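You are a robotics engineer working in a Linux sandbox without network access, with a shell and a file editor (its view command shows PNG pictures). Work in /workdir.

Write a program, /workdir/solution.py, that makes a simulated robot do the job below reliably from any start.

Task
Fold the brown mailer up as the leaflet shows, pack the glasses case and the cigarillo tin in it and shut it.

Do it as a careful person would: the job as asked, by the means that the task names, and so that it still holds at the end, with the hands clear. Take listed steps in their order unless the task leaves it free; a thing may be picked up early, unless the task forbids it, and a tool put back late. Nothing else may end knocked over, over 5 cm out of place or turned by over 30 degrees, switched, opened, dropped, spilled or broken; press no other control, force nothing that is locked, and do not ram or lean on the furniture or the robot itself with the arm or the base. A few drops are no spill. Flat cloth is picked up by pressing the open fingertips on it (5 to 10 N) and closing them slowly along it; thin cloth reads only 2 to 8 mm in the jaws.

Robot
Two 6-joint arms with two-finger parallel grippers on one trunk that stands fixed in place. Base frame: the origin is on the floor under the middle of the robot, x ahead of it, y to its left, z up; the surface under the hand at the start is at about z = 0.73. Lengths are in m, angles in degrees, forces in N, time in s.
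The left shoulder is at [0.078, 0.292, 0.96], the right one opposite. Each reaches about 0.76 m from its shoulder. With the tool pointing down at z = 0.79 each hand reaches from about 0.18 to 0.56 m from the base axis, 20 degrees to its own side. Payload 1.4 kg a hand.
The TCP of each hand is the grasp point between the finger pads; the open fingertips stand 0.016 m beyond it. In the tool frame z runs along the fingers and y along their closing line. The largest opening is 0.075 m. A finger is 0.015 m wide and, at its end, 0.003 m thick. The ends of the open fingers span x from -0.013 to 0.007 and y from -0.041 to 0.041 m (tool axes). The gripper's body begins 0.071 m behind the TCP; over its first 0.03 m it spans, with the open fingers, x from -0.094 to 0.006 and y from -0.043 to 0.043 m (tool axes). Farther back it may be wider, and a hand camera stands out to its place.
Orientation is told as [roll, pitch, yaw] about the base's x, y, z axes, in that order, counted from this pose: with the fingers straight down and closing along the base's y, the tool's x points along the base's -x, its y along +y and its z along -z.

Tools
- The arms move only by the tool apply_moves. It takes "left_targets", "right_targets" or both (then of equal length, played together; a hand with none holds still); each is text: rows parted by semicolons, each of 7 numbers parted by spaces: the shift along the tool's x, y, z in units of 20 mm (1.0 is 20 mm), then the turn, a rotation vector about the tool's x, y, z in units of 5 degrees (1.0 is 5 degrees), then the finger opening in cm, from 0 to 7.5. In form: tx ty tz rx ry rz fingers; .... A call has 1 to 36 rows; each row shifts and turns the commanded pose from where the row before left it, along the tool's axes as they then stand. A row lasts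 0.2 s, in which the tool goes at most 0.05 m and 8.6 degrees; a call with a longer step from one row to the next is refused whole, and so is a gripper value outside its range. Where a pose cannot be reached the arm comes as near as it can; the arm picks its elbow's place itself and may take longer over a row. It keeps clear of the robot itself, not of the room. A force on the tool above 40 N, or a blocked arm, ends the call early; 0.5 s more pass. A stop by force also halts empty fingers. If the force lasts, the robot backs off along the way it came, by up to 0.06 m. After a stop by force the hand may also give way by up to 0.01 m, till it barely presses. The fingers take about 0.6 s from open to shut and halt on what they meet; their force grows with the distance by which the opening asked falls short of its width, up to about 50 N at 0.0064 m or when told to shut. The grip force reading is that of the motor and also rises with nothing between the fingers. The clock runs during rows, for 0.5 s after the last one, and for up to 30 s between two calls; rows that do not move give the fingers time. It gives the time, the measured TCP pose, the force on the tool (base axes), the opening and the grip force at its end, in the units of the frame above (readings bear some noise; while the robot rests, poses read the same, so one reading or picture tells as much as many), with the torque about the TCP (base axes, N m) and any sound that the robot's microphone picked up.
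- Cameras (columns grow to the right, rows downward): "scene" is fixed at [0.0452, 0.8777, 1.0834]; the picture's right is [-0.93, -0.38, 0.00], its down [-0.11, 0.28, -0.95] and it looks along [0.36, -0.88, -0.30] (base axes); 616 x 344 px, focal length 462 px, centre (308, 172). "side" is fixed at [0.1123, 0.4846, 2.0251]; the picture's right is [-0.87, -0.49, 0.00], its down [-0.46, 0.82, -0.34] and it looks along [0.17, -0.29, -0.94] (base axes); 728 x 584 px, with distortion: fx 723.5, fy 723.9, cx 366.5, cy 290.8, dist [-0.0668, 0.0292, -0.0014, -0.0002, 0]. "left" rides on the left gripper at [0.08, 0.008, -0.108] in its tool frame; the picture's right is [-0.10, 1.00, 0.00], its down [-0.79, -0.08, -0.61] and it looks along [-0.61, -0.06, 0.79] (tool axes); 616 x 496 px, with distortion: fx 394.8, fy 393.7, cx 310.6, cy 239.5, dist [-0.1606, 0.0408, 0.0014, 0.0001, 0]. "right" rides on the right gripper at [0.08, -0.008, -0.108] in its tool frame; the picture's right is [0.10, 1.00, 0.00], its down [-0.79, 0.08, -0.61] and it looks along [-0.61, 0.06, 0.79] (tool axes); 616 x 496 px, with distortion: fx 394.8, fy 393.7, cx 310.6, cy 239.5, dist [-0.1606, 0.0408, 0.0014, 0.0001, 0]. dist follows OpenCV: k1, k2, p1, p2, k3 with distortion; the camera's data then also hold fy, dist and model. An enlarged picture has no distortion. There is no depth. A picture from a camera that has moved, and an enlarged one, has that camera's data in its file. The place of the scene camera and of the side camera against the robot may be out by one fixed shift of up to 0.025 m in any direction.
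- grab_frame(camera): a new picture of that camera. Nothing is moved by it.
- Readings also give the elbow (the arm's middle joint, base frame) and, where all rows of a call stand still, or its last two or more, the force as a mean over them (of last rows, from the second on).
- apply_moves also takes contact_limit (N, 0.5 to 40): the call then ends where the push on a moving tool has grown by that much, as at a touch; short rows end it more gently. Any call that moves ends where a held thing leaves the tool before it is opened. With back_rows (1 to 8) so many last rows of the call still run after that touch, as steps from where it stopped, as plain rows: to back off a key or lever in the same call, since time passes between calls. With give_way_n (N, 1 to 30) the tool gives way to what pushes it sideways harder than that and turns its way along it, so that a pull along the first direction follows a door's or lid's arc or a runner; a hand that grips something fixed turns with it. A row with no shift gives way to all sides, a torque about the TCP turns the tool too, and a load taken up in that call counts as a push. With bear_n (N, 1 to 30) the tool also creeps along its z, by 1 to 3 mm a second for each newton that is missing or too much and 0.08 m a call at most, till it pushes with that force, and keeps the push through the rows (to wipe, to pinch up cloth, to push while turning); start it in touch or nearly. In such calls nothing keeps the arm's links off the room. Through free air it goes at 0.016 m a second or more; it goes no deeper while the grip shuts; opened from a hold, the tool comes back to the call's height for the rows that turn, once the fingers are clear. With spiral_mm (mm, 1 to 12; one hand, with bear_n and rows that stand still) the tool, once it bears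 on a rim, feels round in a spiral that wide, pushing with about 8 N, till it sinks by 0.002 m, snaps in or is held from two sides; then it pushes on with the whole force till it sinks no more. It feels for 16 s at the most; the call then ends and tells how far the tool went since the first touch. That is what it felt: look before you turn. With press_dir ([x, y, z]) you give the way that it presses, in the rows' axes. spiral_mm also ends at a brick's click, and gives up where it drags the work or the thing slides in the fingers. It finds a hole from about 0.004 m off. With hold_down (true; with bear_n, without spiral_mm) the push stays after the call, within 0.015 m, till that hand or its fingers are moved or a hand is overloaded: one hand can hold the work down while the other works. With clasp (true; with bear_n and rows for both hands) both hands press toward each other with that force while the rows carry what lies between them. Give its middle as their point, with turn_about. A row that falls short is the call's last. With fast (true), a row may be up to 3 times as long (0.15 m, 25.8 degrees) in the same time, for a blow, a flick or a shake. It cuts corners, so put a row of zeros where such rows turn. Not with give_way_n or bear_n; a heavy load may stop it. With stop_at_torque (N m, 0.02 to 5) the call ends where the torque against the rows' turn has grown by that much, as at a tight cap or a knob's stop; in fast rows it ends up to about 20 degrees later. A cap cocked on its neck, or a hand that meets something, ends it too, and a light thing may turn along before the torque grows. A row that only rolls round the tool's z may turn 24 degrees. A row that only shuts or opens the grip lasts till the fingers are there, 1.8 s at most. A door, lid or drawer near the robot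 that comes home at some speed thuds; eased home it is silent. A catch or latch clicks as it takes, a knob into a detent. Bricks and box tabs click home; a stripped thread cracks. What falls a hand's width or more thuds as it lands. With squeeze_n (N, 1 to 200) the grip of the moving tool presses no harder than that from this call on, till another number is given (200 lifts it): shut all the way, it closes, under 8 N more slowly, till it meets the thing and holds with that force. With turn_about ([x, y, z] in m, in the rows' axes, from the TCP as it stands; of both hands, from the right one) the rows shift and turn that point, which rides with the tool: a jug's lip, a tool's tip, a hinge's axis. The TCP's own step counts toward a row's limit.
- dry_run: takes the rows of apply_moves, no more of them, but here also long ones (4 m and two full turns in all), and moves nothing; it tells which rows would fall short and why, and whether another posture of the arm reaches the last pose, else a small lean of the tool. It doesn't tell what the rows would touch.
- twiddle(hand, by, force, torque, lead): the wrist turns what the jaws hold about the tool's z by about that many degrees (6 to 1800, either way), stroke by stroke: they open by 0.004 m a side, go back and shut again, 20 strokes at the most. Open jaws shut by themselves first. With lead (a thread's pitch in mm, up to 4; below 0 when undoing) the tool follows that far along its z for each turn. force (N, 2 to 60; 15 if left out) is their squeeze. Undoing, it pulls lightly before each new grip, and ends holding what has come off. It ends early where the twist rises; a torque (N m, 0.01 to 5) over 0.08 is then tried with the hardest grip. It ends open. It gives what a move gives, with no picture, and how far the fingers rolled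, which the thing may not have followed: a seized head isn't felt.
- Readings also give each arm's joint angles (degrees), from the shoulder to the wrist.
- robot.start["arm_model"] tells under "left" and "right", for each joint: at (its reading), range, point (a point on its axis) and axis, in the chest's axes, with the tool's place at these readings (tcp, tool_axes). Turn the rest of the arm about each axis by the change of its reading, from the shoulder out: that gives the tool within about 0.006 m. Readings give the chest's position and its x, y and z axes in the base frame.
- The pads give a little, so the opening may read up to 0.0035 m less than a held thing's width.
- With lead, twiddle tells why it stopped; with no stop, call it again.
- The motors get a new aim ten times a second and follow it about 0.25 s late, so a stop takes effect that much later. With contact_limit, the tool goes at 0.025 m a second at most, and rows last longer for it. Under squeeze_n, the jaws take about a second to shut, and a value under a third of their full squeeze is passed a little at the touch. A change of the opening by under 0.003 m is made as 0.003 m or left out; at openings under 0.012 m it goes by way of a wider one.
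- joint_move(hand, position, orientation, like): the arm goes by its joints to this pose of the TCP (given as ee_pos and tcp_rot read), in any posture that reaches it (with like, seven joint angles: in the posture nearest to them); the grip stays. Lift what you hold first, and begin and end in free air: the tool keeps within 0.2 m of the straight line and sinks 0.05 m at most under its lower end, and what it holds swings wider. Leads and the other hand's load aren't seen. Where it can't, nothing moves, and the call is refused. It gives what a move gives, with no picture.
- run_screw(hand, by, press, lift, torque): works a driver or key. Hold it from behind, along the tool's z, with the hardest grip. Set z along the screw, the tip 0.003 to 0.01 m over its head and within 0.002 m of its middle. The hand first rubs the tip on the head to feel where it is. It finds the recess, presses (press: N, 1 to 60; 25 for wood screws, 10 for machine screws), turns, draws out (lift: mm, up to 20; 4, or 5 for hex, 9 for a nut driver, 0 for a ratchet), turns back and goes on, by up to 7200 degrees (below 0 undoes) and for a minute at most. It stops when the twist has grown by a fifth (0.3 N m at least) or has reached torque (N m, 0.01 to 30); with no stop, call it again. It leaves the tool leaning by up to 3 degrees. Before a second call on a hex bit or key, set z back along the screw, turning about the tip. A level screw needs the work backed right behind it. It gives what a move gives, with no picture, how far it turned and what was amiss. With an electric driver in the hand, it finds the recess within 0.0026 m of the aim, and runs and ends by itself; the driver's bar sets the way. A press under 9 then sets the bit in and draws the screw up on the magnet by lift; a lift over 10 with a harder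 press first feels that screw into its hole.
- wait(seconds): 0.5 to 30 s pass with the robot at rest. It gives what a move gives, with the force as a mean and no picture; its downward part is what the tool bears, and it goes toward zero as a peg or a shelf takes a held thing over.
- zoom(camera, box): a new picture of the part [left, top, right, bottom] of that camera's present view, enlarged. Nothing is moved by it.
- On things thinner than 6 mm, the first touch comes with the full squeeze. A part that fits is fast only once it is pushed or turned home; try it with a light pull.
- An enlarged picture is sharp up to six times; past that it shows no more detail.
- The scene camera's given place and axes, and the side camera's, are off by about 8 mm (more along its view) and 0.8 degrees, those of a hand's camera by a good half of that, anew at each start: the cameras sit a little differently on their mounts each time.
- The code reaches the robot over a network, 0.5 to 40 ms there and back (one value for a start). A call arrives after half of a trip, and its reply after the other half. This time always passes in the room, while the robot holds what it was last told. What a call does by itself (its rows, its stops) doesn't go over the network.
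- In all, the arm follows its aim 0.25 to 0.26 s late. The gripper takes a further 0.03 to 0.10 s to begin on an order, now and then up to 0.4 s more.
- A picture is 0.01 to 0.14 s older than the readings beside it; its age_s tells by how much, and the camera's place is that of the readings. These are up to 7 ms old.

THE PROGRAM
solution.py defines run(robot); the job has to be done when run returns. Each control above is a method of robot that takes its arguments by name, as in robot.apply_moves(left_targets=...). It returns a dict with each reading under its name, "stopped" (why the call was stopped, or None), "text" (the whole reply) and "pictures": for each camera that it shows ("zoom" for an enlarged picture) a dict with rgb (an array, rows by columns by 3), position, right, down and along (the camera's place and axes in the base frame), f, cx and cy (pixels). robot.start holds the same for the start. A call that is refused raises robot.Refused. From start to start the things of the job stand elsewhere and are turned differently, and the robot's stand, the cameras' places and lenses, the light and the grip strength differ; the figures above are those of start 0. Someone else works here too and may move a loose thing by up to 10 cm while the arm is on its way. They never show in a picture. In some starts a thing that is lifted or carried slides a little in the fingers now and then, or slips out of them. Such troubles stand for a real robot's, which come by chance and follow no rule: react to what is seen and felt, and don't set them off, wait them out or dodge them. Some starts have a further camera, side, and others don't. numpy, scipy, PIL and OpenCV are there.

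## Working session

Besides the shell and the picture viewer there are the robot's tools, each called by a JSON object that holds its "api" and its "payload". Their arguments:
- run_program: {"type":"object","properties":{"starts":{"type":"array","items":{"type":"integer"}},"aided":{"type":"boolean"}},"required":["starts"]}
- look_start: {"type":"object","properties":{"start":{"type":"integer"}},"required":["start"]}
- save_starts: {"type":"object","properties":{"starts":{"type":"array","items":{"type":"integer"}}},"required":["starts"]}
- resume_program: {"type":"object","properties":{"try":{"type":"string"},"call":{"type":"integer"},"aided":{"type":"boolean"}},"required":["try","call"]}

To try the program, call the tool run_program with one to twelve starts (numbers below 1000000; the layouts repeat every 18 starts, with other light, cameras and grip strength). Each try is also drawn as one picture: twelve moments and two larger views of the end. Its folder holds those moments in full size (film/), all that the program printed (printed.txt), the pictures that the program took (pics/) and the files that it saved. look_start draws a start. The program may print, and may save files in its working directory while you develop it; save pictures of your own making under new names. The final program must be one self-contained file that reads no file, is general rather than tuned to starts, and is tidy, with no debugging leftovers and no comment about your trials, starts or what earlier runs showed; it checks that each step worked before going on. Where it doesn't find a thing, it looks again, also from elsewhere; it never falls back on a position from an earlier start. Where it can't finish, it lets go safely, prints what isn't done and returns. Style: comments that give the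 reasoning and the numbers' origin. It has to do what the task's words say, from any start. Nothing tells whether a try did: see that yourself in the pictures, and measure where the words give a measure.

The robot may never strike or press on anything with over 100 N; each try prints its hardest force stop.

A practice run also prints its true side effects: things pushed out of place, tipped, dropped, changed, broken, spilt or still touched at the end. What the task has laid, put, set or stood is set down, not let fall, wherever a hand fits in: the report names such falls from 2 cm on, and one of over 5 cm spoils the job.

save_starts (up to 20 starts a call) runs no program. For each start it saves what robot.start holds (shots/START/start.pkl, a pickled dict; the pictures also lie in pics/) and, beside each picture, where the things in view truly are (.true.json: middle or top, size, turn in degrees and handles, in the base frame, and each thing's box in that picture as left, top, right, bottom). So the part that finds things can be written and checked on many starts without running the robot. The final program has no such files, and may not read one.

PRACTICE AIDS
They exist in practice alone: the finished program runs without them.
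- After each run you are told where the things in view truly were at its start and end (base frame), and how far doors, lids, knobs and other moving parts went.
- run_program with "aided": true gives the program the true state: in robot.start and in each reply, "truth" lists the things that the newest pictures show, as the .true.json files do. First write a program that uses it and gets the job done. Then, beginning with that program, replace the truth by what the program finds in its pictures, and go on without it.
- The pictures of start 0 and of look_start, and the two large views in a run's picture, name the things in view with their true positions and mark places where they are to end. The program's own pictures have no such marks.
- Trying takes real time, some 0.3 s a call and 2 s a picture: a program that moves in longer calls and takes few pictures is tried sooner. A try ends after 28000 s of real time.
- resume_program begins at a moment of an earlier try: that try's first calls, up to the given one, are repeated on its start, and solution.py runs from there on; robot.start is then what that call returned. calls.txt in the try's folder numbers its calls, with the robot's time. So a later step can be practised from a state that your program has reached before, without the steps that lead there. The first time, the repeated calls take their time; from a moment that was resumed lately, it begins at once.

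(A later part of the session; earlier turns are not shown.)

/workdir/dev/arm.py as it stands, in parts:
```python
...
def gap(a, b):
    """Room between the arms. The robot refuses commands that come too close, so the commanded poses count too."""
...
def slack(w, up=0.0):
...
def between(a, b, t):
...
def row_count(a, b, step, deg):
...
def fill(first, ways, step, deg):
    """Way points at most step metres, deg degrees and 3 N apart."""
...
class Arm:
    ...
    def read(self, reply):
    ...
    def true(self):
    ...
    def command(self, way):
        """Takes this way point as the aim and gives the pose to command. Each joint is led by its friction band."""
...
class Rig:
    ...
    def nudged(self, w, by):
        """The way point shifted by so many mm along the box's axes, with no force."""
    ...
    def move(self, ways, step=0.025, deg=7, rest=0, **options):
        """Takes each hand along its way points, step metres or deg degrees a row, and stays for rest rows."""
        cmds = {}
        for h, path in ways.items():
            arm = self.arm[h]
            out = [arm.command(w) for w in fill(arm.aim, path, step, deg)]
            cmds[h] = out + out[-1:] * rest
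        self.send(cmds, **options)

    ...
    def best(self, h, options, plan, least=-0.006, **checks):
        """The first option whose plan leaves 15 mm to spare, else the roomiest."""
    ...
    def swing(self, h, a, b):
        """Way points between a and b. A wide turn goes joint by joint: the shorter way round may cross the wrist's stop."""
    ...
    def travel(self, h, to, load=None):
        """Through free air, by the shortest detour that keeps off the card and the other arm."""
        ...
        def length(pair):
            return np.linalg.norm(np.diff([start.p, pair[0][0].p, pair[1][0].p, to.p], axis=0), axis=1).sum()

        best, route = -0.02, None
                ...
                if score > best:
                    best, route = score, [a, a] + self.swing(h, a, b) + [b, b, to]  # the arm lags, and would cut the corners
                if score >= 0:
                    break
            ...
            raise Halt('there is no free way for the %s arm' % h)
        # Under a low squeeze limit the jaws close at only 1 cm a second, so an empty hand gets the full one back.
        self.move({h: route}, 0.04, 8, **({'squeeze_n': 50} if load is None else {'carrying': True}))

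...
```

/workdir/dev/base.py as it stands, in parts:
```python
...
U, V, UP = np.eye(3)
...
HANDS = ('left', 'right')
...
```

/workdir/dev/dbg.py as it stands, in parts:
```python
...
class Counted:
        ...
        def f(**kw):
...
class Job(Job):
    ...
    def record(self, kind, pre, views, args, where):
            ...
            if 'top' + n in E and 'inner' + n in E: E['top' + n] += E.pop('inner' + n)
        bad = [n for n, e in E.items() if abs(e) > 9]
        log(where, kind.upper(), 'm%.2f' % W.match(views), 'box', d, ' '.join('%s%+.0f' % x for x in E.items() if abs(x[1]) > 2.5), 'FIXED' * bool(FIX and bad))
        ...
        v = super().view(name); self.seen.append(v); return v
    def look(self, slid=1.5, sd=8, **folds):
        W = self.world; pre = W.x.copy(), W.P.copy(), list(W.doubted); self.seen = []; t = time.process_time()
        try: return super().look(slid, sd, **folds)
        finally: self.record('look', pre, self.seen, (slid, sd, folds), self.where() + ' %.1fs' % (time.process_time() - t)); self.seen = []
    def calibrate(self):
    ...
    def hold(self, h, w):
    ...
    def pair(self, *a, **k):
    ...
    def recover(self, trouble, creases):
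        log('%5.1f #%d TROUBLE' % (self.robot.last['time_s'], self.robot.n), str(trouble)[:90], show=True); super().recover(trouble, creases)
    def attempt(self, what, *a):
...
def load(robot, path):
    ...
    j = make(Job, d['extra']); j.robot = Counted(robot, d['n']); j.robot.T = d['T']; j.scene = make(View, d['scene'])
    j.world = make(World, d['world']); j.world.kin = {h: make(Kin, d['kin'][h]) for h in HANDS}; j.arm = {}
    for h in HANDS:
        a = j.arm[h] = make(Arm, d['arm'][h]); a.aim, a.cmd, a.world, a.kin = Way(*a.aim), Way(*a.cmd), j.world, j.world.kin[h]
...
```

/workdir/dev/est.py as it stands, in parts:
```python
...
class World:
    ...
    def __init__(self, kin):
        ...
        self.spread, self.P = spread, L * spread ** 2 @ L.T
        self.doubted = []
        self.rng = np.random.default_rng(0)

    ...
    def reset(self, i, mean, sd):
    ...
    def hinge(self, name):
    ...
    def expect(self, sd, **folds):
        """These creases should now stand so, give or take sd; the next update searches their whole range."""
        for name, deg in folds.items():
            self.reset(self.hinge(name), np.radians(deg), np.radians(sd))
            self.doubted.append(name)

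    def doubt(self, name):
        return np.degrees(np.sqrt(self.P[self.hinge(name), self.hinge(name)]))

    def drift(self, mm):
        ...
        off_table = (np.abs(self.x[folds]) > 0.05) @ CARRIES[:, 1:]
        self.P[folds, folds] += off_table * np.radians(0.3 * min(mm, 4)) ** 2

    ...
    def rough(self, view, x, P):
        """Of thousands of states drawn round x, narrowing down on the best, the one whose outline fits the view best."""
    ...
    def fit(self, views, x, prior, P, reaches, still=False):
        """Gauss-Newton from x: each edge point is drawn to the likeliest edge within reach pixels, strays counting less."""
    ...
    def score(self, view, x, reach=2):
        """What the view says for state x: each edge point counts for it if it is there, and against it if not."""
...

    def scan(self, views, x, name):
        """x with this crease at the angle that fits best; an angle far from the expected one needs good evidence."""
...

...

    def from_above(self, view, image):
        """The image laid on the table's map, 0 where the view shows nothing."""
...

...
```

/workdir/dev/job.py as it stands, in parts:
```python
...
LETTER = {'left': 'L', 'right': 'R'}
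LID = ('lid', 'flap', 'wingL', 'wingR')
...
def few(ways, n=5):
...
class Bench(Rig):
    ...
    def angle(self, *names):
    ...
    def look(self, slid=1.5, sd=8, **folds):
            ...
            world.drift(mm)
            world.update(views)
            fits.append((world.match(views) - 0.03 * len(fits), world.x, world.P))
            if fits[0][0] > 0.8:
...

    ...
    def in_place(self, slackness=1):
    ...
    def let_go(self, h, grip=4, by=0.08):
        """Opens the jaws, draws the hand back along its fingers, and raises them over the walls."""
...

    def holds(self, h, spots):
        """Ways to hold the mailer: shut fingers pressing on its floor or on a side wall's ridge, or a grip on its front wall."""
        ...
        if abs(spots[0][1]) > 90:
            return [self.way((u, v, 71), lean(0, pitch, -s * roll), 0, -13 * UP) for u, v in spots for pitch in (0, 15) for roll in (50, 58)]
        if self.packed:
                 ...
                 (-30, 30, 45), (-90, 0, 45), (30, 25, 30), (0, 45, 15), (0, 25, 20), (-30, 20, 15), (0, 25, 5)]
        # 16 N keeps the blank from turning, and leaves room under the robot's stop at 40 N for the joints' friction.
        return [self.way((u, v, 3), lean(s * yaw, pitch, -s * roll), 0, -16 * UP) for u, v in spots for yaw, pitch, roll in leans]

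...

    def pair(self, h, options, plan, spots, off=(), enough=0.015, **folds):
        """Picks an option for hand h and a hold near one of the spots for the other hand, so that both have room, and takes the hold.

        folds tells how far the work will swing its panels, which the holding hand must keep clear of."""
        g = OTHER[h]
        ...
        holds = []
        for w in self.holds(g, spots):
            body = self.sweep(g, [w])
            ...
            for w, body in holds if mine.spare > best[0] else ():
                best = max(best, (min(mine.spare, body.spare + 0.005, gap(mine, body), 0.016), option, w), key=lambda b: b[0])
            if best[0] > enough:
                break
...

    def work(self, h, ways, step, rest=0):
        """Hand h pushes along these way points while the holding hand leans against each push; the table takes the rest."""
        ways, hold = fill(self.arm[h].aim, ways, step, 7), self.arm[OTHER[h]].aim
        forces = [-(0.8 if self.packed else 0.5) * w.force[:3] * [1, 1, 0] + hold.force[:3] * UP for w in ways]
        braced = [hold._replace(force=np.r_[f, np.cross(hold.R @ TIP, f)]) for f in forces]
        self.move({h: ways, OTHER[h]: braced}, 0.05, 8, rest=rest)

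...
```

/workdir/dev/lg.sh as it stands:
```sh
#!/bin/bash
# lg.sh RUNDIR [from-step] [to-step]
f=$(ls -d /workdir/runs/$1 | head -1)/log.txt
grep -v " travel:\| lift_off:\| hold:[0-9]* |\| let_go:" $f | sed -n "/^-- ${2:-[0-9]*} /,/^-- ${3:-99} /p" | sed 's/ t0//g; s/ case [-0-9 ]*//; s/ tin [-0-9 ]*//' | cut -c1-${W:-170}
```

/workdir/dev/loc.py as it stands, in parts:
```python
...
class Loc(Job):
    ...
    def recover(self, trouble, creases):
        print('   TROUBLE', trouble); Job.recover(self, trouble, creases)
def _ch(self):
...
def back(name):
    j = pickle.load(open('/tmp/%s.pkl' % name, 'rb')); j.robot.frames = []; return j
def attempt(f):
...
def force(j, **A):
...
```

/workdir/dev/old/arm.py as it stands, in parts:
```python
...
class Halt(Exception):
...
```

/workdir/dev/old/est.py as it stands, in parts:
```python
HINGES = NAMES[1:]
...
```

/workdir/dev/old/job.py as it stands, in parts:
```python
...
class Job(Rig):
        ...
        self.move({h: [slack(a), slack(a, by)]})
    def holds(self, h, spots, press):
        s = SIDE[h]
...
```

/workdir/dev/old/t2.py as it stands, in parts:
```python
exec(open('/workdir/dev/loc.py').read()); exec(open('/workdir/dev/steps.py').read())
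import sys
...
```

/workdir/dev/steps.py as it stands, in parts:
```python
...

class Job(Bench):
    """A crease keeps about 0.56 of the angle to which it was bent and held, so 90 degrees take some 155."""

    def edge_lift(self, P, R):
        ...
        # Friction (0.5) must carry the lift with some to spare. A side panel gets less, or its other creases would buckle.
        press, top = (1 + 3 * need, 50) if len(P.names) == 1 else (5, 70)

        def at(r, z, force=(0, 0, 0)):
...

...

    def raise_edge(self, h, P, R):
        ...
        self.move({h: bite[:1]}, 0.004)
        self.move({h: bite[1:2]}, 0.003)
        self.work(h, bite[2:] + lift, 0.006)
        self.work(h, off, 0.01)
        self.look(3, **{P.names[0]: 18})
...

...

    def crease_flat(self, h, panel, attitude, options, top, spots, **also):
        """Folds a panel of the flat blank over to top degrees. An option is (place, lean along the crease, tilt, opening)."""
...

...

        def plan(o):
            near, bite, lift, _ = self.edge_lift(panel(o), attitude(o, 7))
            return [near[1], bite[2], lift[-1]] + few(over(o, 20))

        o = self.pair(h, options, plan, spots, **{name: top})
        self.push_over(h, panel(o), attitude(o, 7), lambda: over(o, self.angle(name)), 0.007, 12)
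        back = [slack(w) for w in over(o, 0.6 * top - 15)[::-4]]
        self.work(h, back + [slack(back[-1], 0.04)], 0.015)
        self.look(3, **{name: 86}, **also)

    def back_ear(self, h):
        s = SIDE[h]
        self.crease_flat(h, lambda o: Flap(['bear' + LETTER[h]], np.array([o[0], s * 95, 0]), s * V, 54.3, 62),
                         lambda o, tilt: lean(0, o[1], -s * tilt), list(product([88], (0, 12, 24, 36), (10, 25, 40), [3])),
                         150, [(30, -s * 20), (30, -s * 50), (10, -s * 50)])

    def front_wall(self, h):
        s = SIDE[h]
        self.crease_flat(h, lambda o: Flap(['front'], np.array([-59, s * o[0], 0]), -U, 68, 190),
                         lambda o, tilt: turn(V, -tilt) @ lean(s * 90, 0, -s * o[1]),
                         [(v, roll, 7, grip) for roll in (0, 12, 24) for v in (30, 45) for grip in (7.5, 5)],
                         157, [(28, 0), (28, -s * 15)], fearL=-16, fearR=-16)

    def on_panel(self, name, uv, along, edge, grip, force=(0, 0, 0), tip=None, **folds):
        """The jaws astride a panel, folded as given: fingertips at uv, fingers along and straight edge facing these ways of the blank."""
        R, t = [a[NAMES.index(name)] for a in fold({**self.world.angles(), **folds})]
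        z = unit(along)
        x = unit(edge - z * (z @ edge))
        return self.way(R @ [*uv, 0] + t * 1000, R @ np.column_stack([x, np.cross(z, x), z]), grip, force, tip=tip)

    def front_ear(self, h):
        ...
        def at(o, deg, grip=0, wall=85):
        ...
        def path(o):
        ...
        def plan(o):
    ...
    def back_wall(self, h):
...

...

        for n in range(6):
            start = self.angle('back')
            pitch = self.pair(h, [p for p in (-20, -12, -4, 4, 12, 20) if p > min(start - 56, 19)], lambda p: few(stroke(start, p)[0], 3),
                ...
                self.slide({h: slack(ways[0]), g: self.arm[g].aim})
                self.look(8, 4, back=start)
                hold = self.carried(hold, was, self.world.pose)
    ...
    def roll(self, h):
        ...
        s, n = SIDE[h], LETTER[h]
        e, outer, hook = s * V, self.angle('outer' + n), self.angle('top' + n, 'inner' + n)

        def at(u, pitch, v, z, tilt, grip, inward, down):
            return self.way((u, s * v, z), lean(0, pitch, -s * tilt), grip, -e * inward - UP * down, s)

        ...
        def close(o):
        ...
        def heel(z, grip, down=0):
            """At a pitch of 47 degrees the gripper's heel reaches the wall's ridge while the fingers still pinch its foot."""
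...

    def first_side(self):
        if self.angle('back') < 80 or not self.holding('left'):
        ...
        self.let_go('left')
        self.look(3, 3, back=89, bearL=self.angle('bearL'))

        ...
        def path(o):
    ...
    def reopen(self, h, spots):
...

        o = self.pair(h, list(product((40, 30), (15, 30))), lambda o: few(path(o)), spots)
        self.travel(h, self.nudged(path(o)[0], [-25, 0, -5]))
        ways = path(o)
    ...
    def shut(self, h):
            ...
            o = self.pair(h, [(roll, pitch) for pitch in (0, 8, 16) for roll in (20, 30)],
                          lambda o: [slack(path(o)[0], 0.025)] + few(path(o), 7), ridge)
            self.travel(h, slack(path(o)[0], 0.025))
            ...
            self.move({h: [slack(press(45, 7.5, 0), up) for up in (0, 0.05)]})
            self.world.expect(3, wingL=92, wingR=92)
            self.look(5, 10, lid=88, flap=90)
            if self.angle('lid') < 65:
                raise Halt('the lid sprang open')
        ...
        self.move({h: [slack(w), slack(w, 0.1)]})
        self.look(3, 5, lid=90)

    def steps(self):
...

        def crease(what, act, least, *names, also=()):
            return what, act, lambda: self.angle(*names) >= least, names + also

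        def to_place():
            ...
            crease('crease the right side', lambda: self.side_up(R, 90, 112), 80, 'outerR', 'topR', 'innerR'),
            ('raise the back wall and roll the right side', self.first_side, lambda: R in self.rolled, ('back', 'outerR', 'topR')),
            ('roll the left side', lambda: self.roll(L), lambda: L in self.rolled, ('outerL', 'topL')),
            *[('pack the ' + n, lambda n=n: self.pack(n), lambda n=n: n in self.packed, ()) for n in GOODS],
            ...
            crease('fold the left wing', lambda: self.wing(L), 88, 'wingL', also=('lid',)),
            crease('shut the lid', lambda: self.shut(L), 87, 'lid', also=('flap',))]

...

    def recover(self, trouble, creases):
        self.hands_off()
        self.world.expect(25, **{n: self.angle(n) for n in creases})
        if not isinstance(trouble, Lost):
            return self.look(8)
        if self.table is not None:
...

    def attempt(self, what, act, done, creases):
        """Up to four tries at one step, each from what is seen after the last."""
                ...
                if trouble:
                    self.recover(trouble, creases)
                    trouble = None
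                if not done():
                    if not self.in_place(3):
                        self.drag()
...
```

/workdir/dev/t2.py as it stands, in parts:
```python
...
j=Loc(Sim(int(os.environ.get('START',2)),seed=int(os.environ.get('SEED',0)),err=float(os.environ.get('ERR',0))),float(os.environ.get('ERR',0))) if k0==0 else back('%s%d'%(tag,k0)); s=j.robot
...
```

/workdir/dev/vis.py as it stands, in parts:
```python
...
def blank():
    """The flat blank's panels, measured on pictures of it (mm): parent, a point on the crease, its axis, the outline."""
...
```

```bash
cd /workdir/runs; sed -n '/^-- 9 /,/^-- 11 /p' 049_start16/log.txt | sed 's/ t0//g; s/ case [-0-9 ]*//; s/ tin [-0-9 ]*//; s/ [0-9.]*s LOOK/ LOOK/' | grep -v "LOOK\|back_wall:\|slide:" | tail -52 | cut -c1-150;  sed -n '/^-- 11 /,$p' 049_start16/log.txt | head -5 | cut -c1-150
```

```text
423.0 #288 let_go:1138 | innerR=98 | r [31 -86 24] e[-1 9 6] g40 F[-4 -2 6]
424.7 #289 let_go:1140 |  | r [-28 -91 99] e[-1 4 -1] g40 F[1 0 0]
433.8 #293 let_go:1138 |  | l [34 94 29] e[-5 2 -8] g40 F[0 0 -2]
435.3 #294 let_go:1140 |  | l [-14 92 99] e[3 -2 -1] g40 F[0 2 -3]
-- 10 roll the left side #297
   hold right [ -6. -50.   5.] [  6. -25.  -2.]
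441.6 #298 travel:969 |  | r [-14 -60 23] e[-7 -10 -11] g16 F[-2 -4 0]
444.9 #302 hold:1174 | bearL=88 | r [-9 -50 4] e[-3 0 -1] g0 F[-2 -1 20]
   option (15, 40)
448.4 #303 travel:969 | topL=44 | l [6 179 48] e[-12 -9 -6] g6 F[0 0 -2]
456.4 #307 roll:1505 | innerL=63 topL=97 fearL=90 outerL=90 bearL=90 box 385 176 6 | l [13 86 24] e[-16 -2 -9] g26 F[-7 1 14]
   STOP stopped in row 2 (right hand): the force on the tool passed its limit at 40 N (the readings are from after the stop); the commanded pose is no
457.1 #308 roll:1508 | innerL=110 topL=71 front=87 back=87 box 390 174 6 | l [17 91 25] e[0 0 0] g9 F[0 2 0]
457.1 #308 TROUBLE stopped in row 2 (right hand): the force on the tool passed its limit at 40 N (the reading
458.4 #309 let_go:1138 | topL=69 | l [17 90 25] e[0 0 0] g30 F[1 0 0]
459.8 #310 let_go:1140 |  | l [-4 82 107] e[7 -9 7] g30 F[0 1 -2]
461.1 #311 let_go:1138 |  box 391 171 6 | r [-5 -47 8] e[3 8 2] g30 F[1 1 0]
462.6 #312 let_go:1140 |  box 387 165 8 | r [-26 -56 95] e[-3 2 -5] g30 F[0 1 -2]
   hold right [ -8. -47.   5.] [  2. -22.  58.]
469.8 #316 travel:969 |  | r [-13 -52 25] e[-5 -5 -10] g0 F[-3 -1 1]
472.8 #320 hold:1174 |  box 387 164 8 | r [-13 -48 5] e[-5 -1 0] g0 F[-1 1 22]
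   option (15, 40)
475.6 #321 travel:969 |  | l [14 137 55] e[-4 -2 -4] g20 F[-1 -1 1]
484.1 #325 roll:1505 | innerL=65 topL=56 fearL=100 bearL=98 box 395 150 4 | l [44 107 54] e[15 19 21] g23 F[-7 8 18]
485.9 #326 roll:1508 | topL=54 fearL=90 bearL=90 | l [39 97 43] e[8 2 8] g0 F[3 2 0]
487.6 #327 roll:1511 |  | l [46 103 40] e[14 8 22] g0 F[-8 8 22]
489.1 #328 roll:1511 |  | l [48 107 37] e[16 12 19] g0 F[-4 8 22]
491.4 #329 roll:1508 |  | l [31 103 36] e[-1 8 1] g0 F[2 2 -1]
493.2 #330 roll:1511 | topL=58 | l [40 109 33] e[9 14 15] g0 F[-8 8 22]
494.7 #331 roll:1511 | topL=60 | l [41 110 34] e[10 15 16] g0 F[-7 8 25]
497.1 #332 roll:1508 | topL=54 | l [28 104 34] e[-4 9 -1] g0 F[2 1 -1]
498.8 #333 roll:1511 | topL=60 | l [37 111 31] e[5 16 13] g0 F[-7 10 20]
500.3 #334 roll:1511 | topL=54 | l [38 111 31] e[6 16 13] g0 F[-8 9 26]
502.4 #335 let_go:1138 | fearL=111 bearL=105 box 397 148 3 | l [38 135 35] e[6 40 17] g38 F[-10 16 23]
504.2 #336 let_go:1140 | innerL=63 topL=52 fearL=85 outerL=52 box 393 147 6 | l [-23 92 106] e[4 -3 6] g40 F[0 0 -2]
504.2 #339 TROUBLE the tabs did not click
514.0 #340 let_go:1138 | bearL=88 | l [-34 108 103] e[-1 -1 3] g47 F[0 1 -1]
515.1 #341 let_go:1140 |  | l [-65 102 127] e[-3 -6 0] g47 F[1 0 0]
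517.4 #342 let_go:1138 | front=86 | r [-16 -41 6] e[-5 -9 2] g30 F[0 -2 6]
519.0 #343 let_go:1140 | front=87 box 389 145 6 | r [-16 -47 94] e[1 -2 -6] g30 F[0 0 -1]
   hold right [ -8. -47.   5.] [  2. -22.  58.]
525.6 #347 travel:969 | outerL=51 box 389 141 6 | r [-13 -54 19] e[-5 -7 -15] g0 F[1 0 0]
528.7 #351 hold:1174 |  | r [-13 -50 3] e[-5 -3 -1] g0 F[-1 0 24]
   option (15, 40)
532.2 #352 travel:969 |  | l [2 145 57] e[-16 -7 -11] g43 F[0 0 1]
540.0 #356 roll:1505 | innerL=90 topL=77 fearL=90 outerL=90 bearL=90 | l [9 86 21] e[-20 -1 -12] g23 F[-1 1 3]
541.8 #357 roll:1508 | innerL=110 topL=70 box 390 141 6 | l [11 93 20] e[-21 -2 -15] g8 F[0 -2 -7]
   SOUND ['click', 'click']
543.5 #358 roll:1511 | innerL=90 topL=90 back=88 | l [14 93 17] e[-18 -2 -1] g9 F[-12 2 27]
545.0 #359 let_go:1138 | innerL=89 front=88 | l [21 85 20] e[-11 -10 2] g40 F[-8 -2 12]
546.8 #360 let_go:1140 |  | l [-25 86 104] e[2 -9 4] g40 F[0 0 -2]
-- 11 pack the glasses#363
-- 11 pack the glasses case #363
557.9 #364 travel:969 |  | l [-63 282 222] e[0 -3 -2] g75 F[-2 -1 -1]
   best (1, 20)
565.5 #365 travel:969 |  box 376 107 14 t0 | r [160 -337 54] e[-4 -1 -19] g75 F[-6 -2 -1]
566.5 #367 pack:1561 |  | r [164 -343 23] e[-7 -3 -15] g75 F[-4 0 0]
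```

```bash
cd /workdir/runs; sed -n '/^-- 3 /,/^-- 10 /p' 049_start16/log.txt | grep "LOOK" | sed 's/ [0-9.]*s LOOK//; s/box \[[^]]*\]//' | cut -d' ' -f3- | awk '{k=$0; sub(/^[^ ]* [^ ]* /,"",k); if(k!=p) print; p=k}' | cut -c1-110; for r in 16 2 0; do W=125 /workdir/dev/lg.sh 049_start$r 3 4 | grep -v LOOK | head -9; done
```

```text
#72 hold:1169 m0.89   
raise_edge:1284 m0.82   
crease_flat:1342 m0.85  fearR+5 
front_ear:1397 m0.86  fearL+6 fearR+5 
hold:1169 m0.93  fearL+7 fearR+5 
raise_edge:1292 m0.95  fearL+6 fearR+5 
side_up:1423 m0.91  topL+10 fearL+6 fearR+4 FIXED
hold:1169 m0.93  fearL+6 fearR+4 
raise_edge:1292 m0.92  fearL+7 fearR+4 
crease_flat:1342 m0.93  fearL+7 bearL-3 fearR+4 
hold:1169 m0.93  fearL+7 bearL-3 fearR+5 
front_ear:1387 m0.93  fearL+7 bearL-3 fearR+4 
front_ear:1397 m0.91  fearL+7 bearL-3 front-3 
raise_edge:1284 m0.89  fearL+7 bearL-3 
raise_edge:1292 m0.89  fearL+7 bearL-3 topR-3 
side_up:1423 m0.92  fearL+7 bearL-3 topR+3 
hold:1169 m0.86  fearL+7 topR+3 
back_wall:1451 m0.73  fearL+7 bearL-4 topR+3 
back_wall:1460 m0.76  fearL+8 topR+3 
back_wall:1465 m0.88  fearL+8 bearL-4 
roll:1504 m0.86  fearL+8 bearL-3 
roll:1516 m0.84  fearL+8 bearL-3 topR+6 outerR+3 
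first_side:1526 m0.88  fearL+8 topR+6 outerR+3 
-- 3 raise the front wall #68
   hold right [ 32. -15.   4.] [20. -9. -3.]
   option (30, 24, 7, 5)
108.0 #75 raise_edge:1283 |  | l [-103 24 13] e[-7 -1 -1] g75 F[0 1 1]
109.1 #79 raise_edge:1286 |  | l [-104 24 13] e[-8 -2 -2] g75 F[-1 0 1]
111.0 #81 raise_edge:1288 |  | l [-96 26 5] e[0 1 -2] g75 F[-1 -1 1]
112.2 #82 raise_edge:1289 |  | l [-90 26 6] e[0 1 -1] g75 F[-5 0 0]
115.6 #83 raise_edge:1290 | front=49 | l [-67 27 56] e[-2 1 -3] g75 F[-8 2 0] r [28 -16 1] e[-3 -1 -3] g0 F[5 -1 20]
117.4 #84 raise_edge:1291 | front=21 | l [-104 24 47] e[-5 -1 -1] g75 F[1 -1 -2] r [30 -15 2] e[-2 0 -1] g0 F[-2 -3 19]
-- 3 raise the front wall #64
   hold right [ 32. -15.   4.] [20. -9. -3.]
   option (45, 24, 7, 5)
101.6 #71 raise_edge:1283 |  | l [-100 39 16] e[-4 -1 1] g75 F[1 1 2]
102.8 #75 raise_edge:1286 |  | l [-101 39 15] e[-4 -2 0] g75 F[1 1 -1]
106.8 #80 raise_edge:1288 |  | l [-94 41 9] e[2 0 2] g75 F[-2 1 10]
107.8 #81 raise_edge:1289 |  | l [-89 40 9] e[1 -1 2] g75 F[-6 2 4]
111.1 #82 raise_edge:1290 |  box 360 170 -12 | l [-8 57 71] e[58 17 12] g75 F[-1 2 -1] r [31 -18 4] e[-1 -3 0] g0 F[4 -3 21]
112.8 #83 raise_edge:1291 |  | l [-102 36 49] e[-3 -4 2] g75 F[1 0 0] r [32 -18 4] e[0 -3 0] g0 F[1 -1 22]
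-- 3 raise the front wall #70
   hold right [ 32. -15.   4.] [20. -9. -3.]
   option (30, 24, 7, 5)
108.5 #77 raise_edge:1283 |  | l [-103 24 14] e[-7 -1 0] g75 F[0 2 2]
109.7 #81 raise_edge:1286 |  | l [-102 24 13] e[-6 -2 -1] g75 F[0 -1 0]
111.6 #83 raise_edge:1288 |  | l [-94 26 8] e[2 1 2] g75 F[-1 1 7]
112.8 #84 raise_edge:1289 |  | l [-91 26 7] e[-1 1 0] g75 F[-7 1 5]
116.2 #85 raise_edge:1290 |  box 369 222 -7 | l [-8 42 71] e[58 17 12] g75 F[-1 1 -2] r [30 -24 3] e[-1 -7 -1] g0 F[2 -3 20]
118.0 #86 raise_edge:1291 |  | l [-103 21 50] e[-4 -4 2] g75 F[0 -1 -1] r [30 -22 2] e[-2 -6 -1] g0 F[1 -1 20]
```

```bash
cd /workdir/dev; python3 - <<'E'
def sub(s,a,b):
    assert s.count(a)==1,(s.count(a),a); return s.replace(a,b)
s=open('arm.py').read()
s=sub(s,'''            out = [arm.command(w) for w in fill(arm.aim, path, step, deg)]
''','''            path = [arm.aim] + fill(arm.aim, path, step, deg)
            if len(ways) == 1 and row_count(*path[-2:], 0.013, 5) > 1:  # stopped abruptly, the arm would overshoot
                path[-1:-1] = [between(*path[-2:], t) for t in (0.6, 0.9)]
            out = [arm.command(w) for w in path[1:]]
''')
s=sub(s,"route = score, [a, a] + self.swing(h, a, b) + [b, b, to]  # the arm lags, and would cut the corners","route = score, [start, a, a] + self.swing(h, a, b) + [b, b, to]  # pauses, or the arm would cut the corners")
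s=sub(s,"        # Under a low squeeze limit","        route = route[:-2] if np.allclose(route[-2].p, to.p) else route\n        # Under a low squeeze limit")
open('arm.py','w').write(s)

s=open('job.py').read()
s=sub(s,'''    def look(self, slid=1.5, sd=8, **folds):
        """Updates the estimate, given that the mailer may have slid by some mm and that these creases should stand so."""''',
'''    def look(self, slid=1.5, sd=8, others=(), **folds):
        """Updates the estimate, given that the mailer may have slid by some mm and that these creases should stand so.

        others lists different ways in which they may have come to stand."""''')
s=sub(s,"            world.update(views)\n            fits","            world.update(views, others)\n            fits")
s=sub(s,"    def holds(self, h, spots):","    def holds(self, h, spots, press):")
s=sub(s,"        # 16 N keeps the blank from turning, and leaves room under the robot's stop at 40 N for the joints' friction.\n","")
s=sub(s,"0, -16 * UP) for u, v in spots for yaw","0, -press * UP) for u, v in spots for yaw")
s=sub(s,"0, -13 * UP) for u, v in spots for pitch","0, -press * UP) for u, v in spots for pitch")
s=sub(s,"off=(), enough=0.015, **folds):","off=(), enough=0.015, press=16, **folds):")
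s=sub(s,'''        folds tells how far the work will swing its panels, which the holding hand must keep clear of."""''',
'''        folds tells how far the work will swing its panels, which the holding hand must keep clear of. A press of 16 N
        keeps the blank from turning, and leaves room under the robot's stop at 40 N for the joints' friction."""''')
s=sub(s,"self.holds(g, spots):","self.holds(g, spots, press):")
s=sub(s,"gap(mine, body), 0.016), option, w), key=lambda b: b[0])\n            if best[0] > enough:","gap(mine, body), enough), option, w), key=lambda b: b[0])\n            if best[0] >= enough:")
s=sub(s,'''        forces = [-(0.8 if self.packed else 0.5) * w.force[:3] * [1, 1, 0] + hold.force[:3] * UP for w in ways]
''','''        pushes = [w.force[:3] * [1, 1, 0] for w in ways]
        forces = [-0.8 * f + hold.force[:3] * UP if self.packed else -0.55 * f - UP * max(16, 1.9 * np.linalg.norm(f)) for f in pushes]
''')
open('job.py','w').write(s)

s=open('est.py').read()
s=sub(s,'''        """These creases should now stand so, give or take sd; the next update searches their whole range."""
        for name, deg in folds.items():
            self.reset(self.hinge(name), np.radians(deg), np.radians(sd))
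            self.doubted.append(name)

    def doubt(self, name):
        return np.degrees(np.sqrt(self.P[self.hinge(name), self.hinge(name)]))
''','''        """These creases should now stand so, give or take sd; from 5 degrees on, the next update searches their whole range."""
        for name, deg in folds.items():
            self.reset(self.hinge(name), np.radians(deg), np.radians(sd))
        self.doubted = self.doubted + [name for name in folds if sd >= 5]

    def lock(self, *names):
        """These creases are held square from now on."""
        self.expect(0.1, **dict.fromkeys(names, 90))
        self.loose[[HINGES.index(n) for n in names]] = False
''')
s=sub(s,"        self.doubted = []\n        self.rng","        self.doubted, self.loose = [], np.ones(len(HINGES), bool)\n        self.rng")
s=sub(s,"self.P[folds, folds] += off_table * np.radians","self.P[folds, folds] += off_table * self.loose * np.radians")
a=s.index("    def scan(self"); b=s.index("    def from_above")
s=s[:a]+'''    def scan(self, views, x):
        """x with each doubted crease at the angle that fits best, and its score; far from x's angle takes good evidence."""
        expected, total = x, 0
        for span in (180, 12)[:min(len(self.doubted), 2)]:
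            for i in map(self.hinge, self.doubted):
                angles = np.radians(np.linspace(-42, 130, 70))
                angles = np.r_[x[i], angles[np.abs(angles - x[i]) < np.radians(span)]]
                trials = np.tile(x, (len(angles), 1))
                trials[:, i] = angles
                odd = np.minimum(0.5 * (trials - expected) ** 2 / np.diag(self.P), 6).sum(1)
                scores = [sum(self.score(v, t, 3) for v in views) for t in trials] - odd
                x, total = trials[scores.argmax()], scores.max()
        return x, total

    def update(self, views, others=()):
        for view in views:
            if view.name in HANDS:
                play = self.at[view.name + ' play']
                self.reset(play, 0, np.hypot(self.spread[play], 0.5 * view.bend))
        x, P = self.x, self.P
        for view in views:  # first the panels that have not moved, view by view
            fits = [self.fit([view], start, x, P, (10, 6, 4), still=True) for start in (x, self.rough(view, x, P))]
            x, P = max(fits, key=lambda f: self.score(view, f[0]) - 0.5 * (f[0] - x) @ np.linalg.solve(P, f[0] - x))
        starts = np.tile(x, (1 + len(others), 1))
        for start, folds in zip(starts[1:], others):
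            start[[self.hinge(n) for n in folds]] = np.radians(list(folds.values()))
        x = max((self.scan(views, start) for start in starts), key=lambda found: found[1])[0]
        for i in map(self.hinge, self.doubted):  # a crease that was found far off is not drawn back
            self.x[i] = np.clip(self.x[i], x[i] - np.sqrt(self.P[i, i]), x[i] + np.sqrt(self.P[i, i]))
        self.x, self.P = self.fit(views, x, self.x, self.P, (6, 4, 3))
        self.doubted = []

'''+s[b:]
open('est.py','w').write(s)

s=open('steps.py').read()
s=sub(s,"(1 + 3 * need, 50)","(min(1 + 3 * need, 10.5), 50)")
s=sub(s,'''        self.move({h: bite[1:2]}, 0.003)
        self.work(h, bite[2:] + lift, 0.006)
''','''        high = np.clip((self.arm[h].true()[0] - bite[0].p)[2], -0.002, 0.005)  # the fingertip has felt where the table is
        bite, lift = [[w._replace(p=w.p + UP * high) for w in ways] for ways in (bite, lift)]
        self.move({h: bite[1:2]}, 0.003)
        self.work(h, bite[2:] + lift, 0.006)
''')
s=sub(s,"def crease_flat(self, h, panel, attitude, options, top, spots, **also):","def crease_flat(self, h, panel, attitude, options, top, spots, enough=0.015, **also):")
s=sub(s,"o = self.pair(h, options, plan, spots, **{name: top})","o = self.pair(h, options, plan, spots, enough=enough, **{name: top})")
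s=sub(s,'''                         [(v, roll, 7, grip) for roll in (0, 12, 24) for v in (30, 45) for grip in (7.5, 5)],
                         157, [(28, 0), (28, -s * 15)], fearL=-16, fearR=-16)''','''                         [(v, roll, 7, 5) for v in (26, 33, 40, 48, 58) for roll in (24, 30)],
                         157, [(28, 0)], 0.005, fearL=-16, fearR=-16)''')
s=sub(s,"    def front_wall(self, h):\n","    def front_wall(self, h):\n        \"\"\"The hand pushes as nearly in line with the holding one as room allows, or it would turn the blank.\"\"\"\n")
s=sub(s,"for n in range(6):\n            start = self.angle('back')","for _ in range(8):\n            start = self.angle('back')")
s=sub(s,"self.look(8, 4, back=start)","self.look(8, 5, back=start)")
a=s.index("        def plan(o):\n            return few(swing(o), 3)"); b=s.index("    def first_side")
s=s[:a]+'''        def plan(o):
            return few(swing(o), 3) * (not pinched) + few(close(o), 3) + [heel(70, 0, 14)]

        options = [(15, 40), (20, 46), (5, 32)]
        if self.rolled:  # the pinch jolts the holding hand, whose reading must stay under the robot's stop
            o = self.pair(h, options, plan, [(-10, -s * 30), (-10, -s * 50), (10, -s * 40)], LID, press=11)
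        else:  # the other hand holds the back wall
            o = self.best(h, options, plan, off=LID)
        self.travel(h, slack(heel(150, 3) if pinched else swing(o)[0], 0.02))
        self.look()
        self.move({h: [heel(86, 3)] if pinched else swing(o) + close(o)}, 0.01)
        self.heard = ''
        for _ in range(3):
            self.move({h: [heel(86, 1.6), heel(90, 0)]}, rest=5, squeeze_n=35)
            if not 0.004 < self.arm[h].opening < 0.0105:  # two walls and an ear are 9 mm
                continue
            for down in (3, 11):
                self.move({h: [heel(73, 0, down)]}, 0.005, rest=2, squeeze_n=5)  # the light pinch keeps the tabs over the slots
            if 'click' in self.heard:
                break
        self.let_go(h)
        if 'click' not in self.heard:
            self.world.expect(3, **{'fear' + n: 88, 'bear' + n: 88})
            self.look(5, 8, WALL_STATES[h][1:], **WALL_STATES[h][0])
            raise Halt('the tabs did not click')
        self.world.lock(*[k + n for k in ('outer', 'top', 'inner', 'fear', 'bear')])
        self.look(5)
        self.rolled.append(h)

'''+s[b:]
s=sub(s,"        e, outer, hook = s * V, self.angle('outer' + n), self.angle('top' + n, 'inner' + n)\n","        e, outer, hook = s * V, self.angle('outer' + n), self.angle('top' + n, 'inner' + n)\n        pinched = outer + hook > 240\n")
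s=sub(s,'''            self.world.expect(3, wingL=92, wingR=92)
            self.look(5, 10, lid=88, flap=90)
''','''            self.look(5, 8, LID_STATES[1:], **LID_STATES[0])
''')
s=sub(s,"        self.look(3, 5, lid=90)\n","        self.look(3, 8, LID_STATES[1:], **LID_STATES[0])\n")
s=sub(s,"few(path(o), 7), ridge)","few(path(o), 7), ridge, press=13)")
s=sub(s,"lambda o: few(path(o)), spots)\n        self.travel(h, self.nudged(path(o)[0], [-25","lambda o: few(path(o)), spots, press=13)\n        self.travel(h, self.nudged(path(o)[0], [-25")
s=sub(s,"self.look(3, 3, back=89, bearL=self.angle('bearL'))","self.world.expect(2, back=89)\n        self.look(3, bearL=self.angle('bearL'))")
s=sub(s,"class Job(Bench):",'''# How a side wall stands after a failed roll (sprung back, or down but not clicked), and the lid once the hand has left it.
WALL_STATES = {h: [{'outer' + n: a, 'top' + n: b, 'inner' + n: c} for a, b, c in ((52, 52, 62), (90, 70, 110))] for h, n in LETTER.items()}
LID_STATES = [{'lid': 91, 'flap': 88}, {'lid': 55, 'flap': 57}]


class Job(Bench):''')
s=sub(s,'''        def crease(what, act, least, *names, also=()):
            return what, act, lambda: self.angle(*names) >= least, names + also
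''','''        def crease(what, act, least, *names, also=(), states=()):
            return what, act, lambda: self.angle(*names) >= least, names + also, states
''')
s=sub(s,"lambda: R in self.rolled, ('back', 'outerR', 'topR')),","lambda: R in self.rolled,\n             ('back', 'outerR', 'topR', 'innerR'), WALL_STATES[R]),")
s=sub(s,"lambda: L in self.rolled, ('outerL', 'topL')),","lambda: L in self.rolled, ('outerL', 'topL', 'innerL'), WALL_STATES[L]),")
s=sub(s,"87, 'lid', also=('flap',))]","87, 'lid', also=('flap',), states=LID_STATES)]")
s=sub(s,"def recover(self, trouble, creases):","def recover(self, trouble, creases, states):")
s=sub(s,"self.world.expect(25, **{n: self.angle(n) for n in creases})\n        if not isinstance(trouble, Lost):\n            return self.look(8)","self.world.expect(15, **{n: self.angle(n) for n in creases})\n        if not isinstance(trouble, Lost):\n            return self.look(8, others=states)")
s=sub(s,"def attempt(self, what, act, done, creases):","def attempt(self, what, act, done, creases, states=()):")
s=sub(s,"self.recover(trouble, creases)","self.recover(trouble, creases, states)")
s=sub(s,"if not self.in_place(3):","if not self.in_place(3) and self.angle('lid') < 20:")
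open('steps.py','w').write(s)
s=open('dbg.py').read()
s=s.replace("def look(self, slid=1.5, sd=8, **folds):","def look(self, slid=1.5, sd=8, others=(), **folds):").replace("super().look(slid, sd, **folds)","super().look(slid, sd, others, **folds)").replace("(slid, sd, folds)","(slid, sd, folds, others)")
s=s.replace("def recover(self, trouble, creases):","def recover(self, trouble, *a):").replace("super().recover(trouble, creases)","super().recover(trouble, *a)")
s=s.replace("bad = [n for n, e in E.items() if abs(e) > 9]","E = {n: e for n, e in E.items() if W.loose[HINGES.index(n)]}; bad = [n for n, e in E.items() if abs(e) > 9]")
s=s.replace("j.arm = {}\n","j.arm = {}; vars(j.world).setdefault('loose', np.ones(16, bool))\n")
open('dbg.py','w').write(s)
s=open('loc.py').read()
s=s.replace("def recover(self, trouble, creases):","def recover(self, trouble, *a):").replace("Job.recover(self, trouble, creases)","Job.recover(self, trouble, *a)").replace("j.robot.frames = []; return j","j.robot.frames = []; vars(j.world).setdefault('loose', np.ones(16, bool)); return j")
open('loc.py','w').write(s)
E
cat t2.py | cut -c1-250; (START=2 TAG=b timeout 570 python3 t2.py 0 8 2>&1 | tail -14 | cut -c1-200) & (TAG=a timeout 570 python3 t2.py 9 17 2>&1 | tail -14 | cut -c1-200); wait
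```

```text
exec(open('/workdir/dev/loc.py').read())
import os
k0=int(sys.argv[1]); k1=int(sys.argv[2]); tag=os.environ.get('TAG','a')
j=Loc(Sim(int(os.environ.get('START',2)),seed=int(os.environ.get('SEED',0)),err=float(os.environ.get('ERR',0))),float(os.environ.get('ERR',0))) if k0==0 else back('%s%d'%(tag,k0)); s=j.robot
j.loud=len(sys.argv)>3; j.foot=float(os.environ.get('FOOT',0))
def go():
    for k,st in list(enumerate(j.steps()))[k0:k1]:
        t=time.time(); j.attempt(*st); j.note('%d %s (%.0fs)'%(k,st[0],time.time()-t)); keep(j,'%s%d'%(tag,k+1))
attempt(go)
s.film((s.frames+[s.snap()])[-12:],half=0.22)
  5.7 0 find the mailer (1s) |  | box 346 140 -16.0 t0 | 
 36.2 1 fold the left back ear (6s) | bearL=87 | box 346 140 -16.2 t0 | 
 54.8 2 slide the blank within reach (6s) |  | box 381 170 -2.1 t0 | 
 90.4 3 raise the front wall (9s) | front=91 fearL=-13 fearR=-34 | box 396 171 -3.5 t0 | 
115.3 4 fold the left front ear (7s) | fearL=87 | box 396 172 -3.5 t0 | 
HALT it does not stay
292.7 9 raise the back wall and roll the right side (17s) | back=84 fearR=90 bearR=90 outerR=89 topR=93 innerR=74 | box 372 170 2.8 t0 | 
318.8 10 roll the left side (5s) | fearL=90 bearL=90 outerL=89 topL=86 innerL=83 | box 356 173 5.8 t0 | 
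364.0 11 pack the glasses case (6s) | topR=91 innerR=76 | box 377 169 -0.8 t0 | 
386.2 12 pack the cigarillo tin (4s) |  | box 373 169 -0.7 t0 | 
420.8 13 fold the flap (14s) | flap=55 | box 369 167 -1.2 t0 | 
437.7 14 fold the right wing (6s) | wingR=102 | box 370 168 -0.6 t0 | 
468.6 15 fold the left wing (11s) | wingL=103 | box 373 167 -2.1 t0 | 
HALT it does not stay
```

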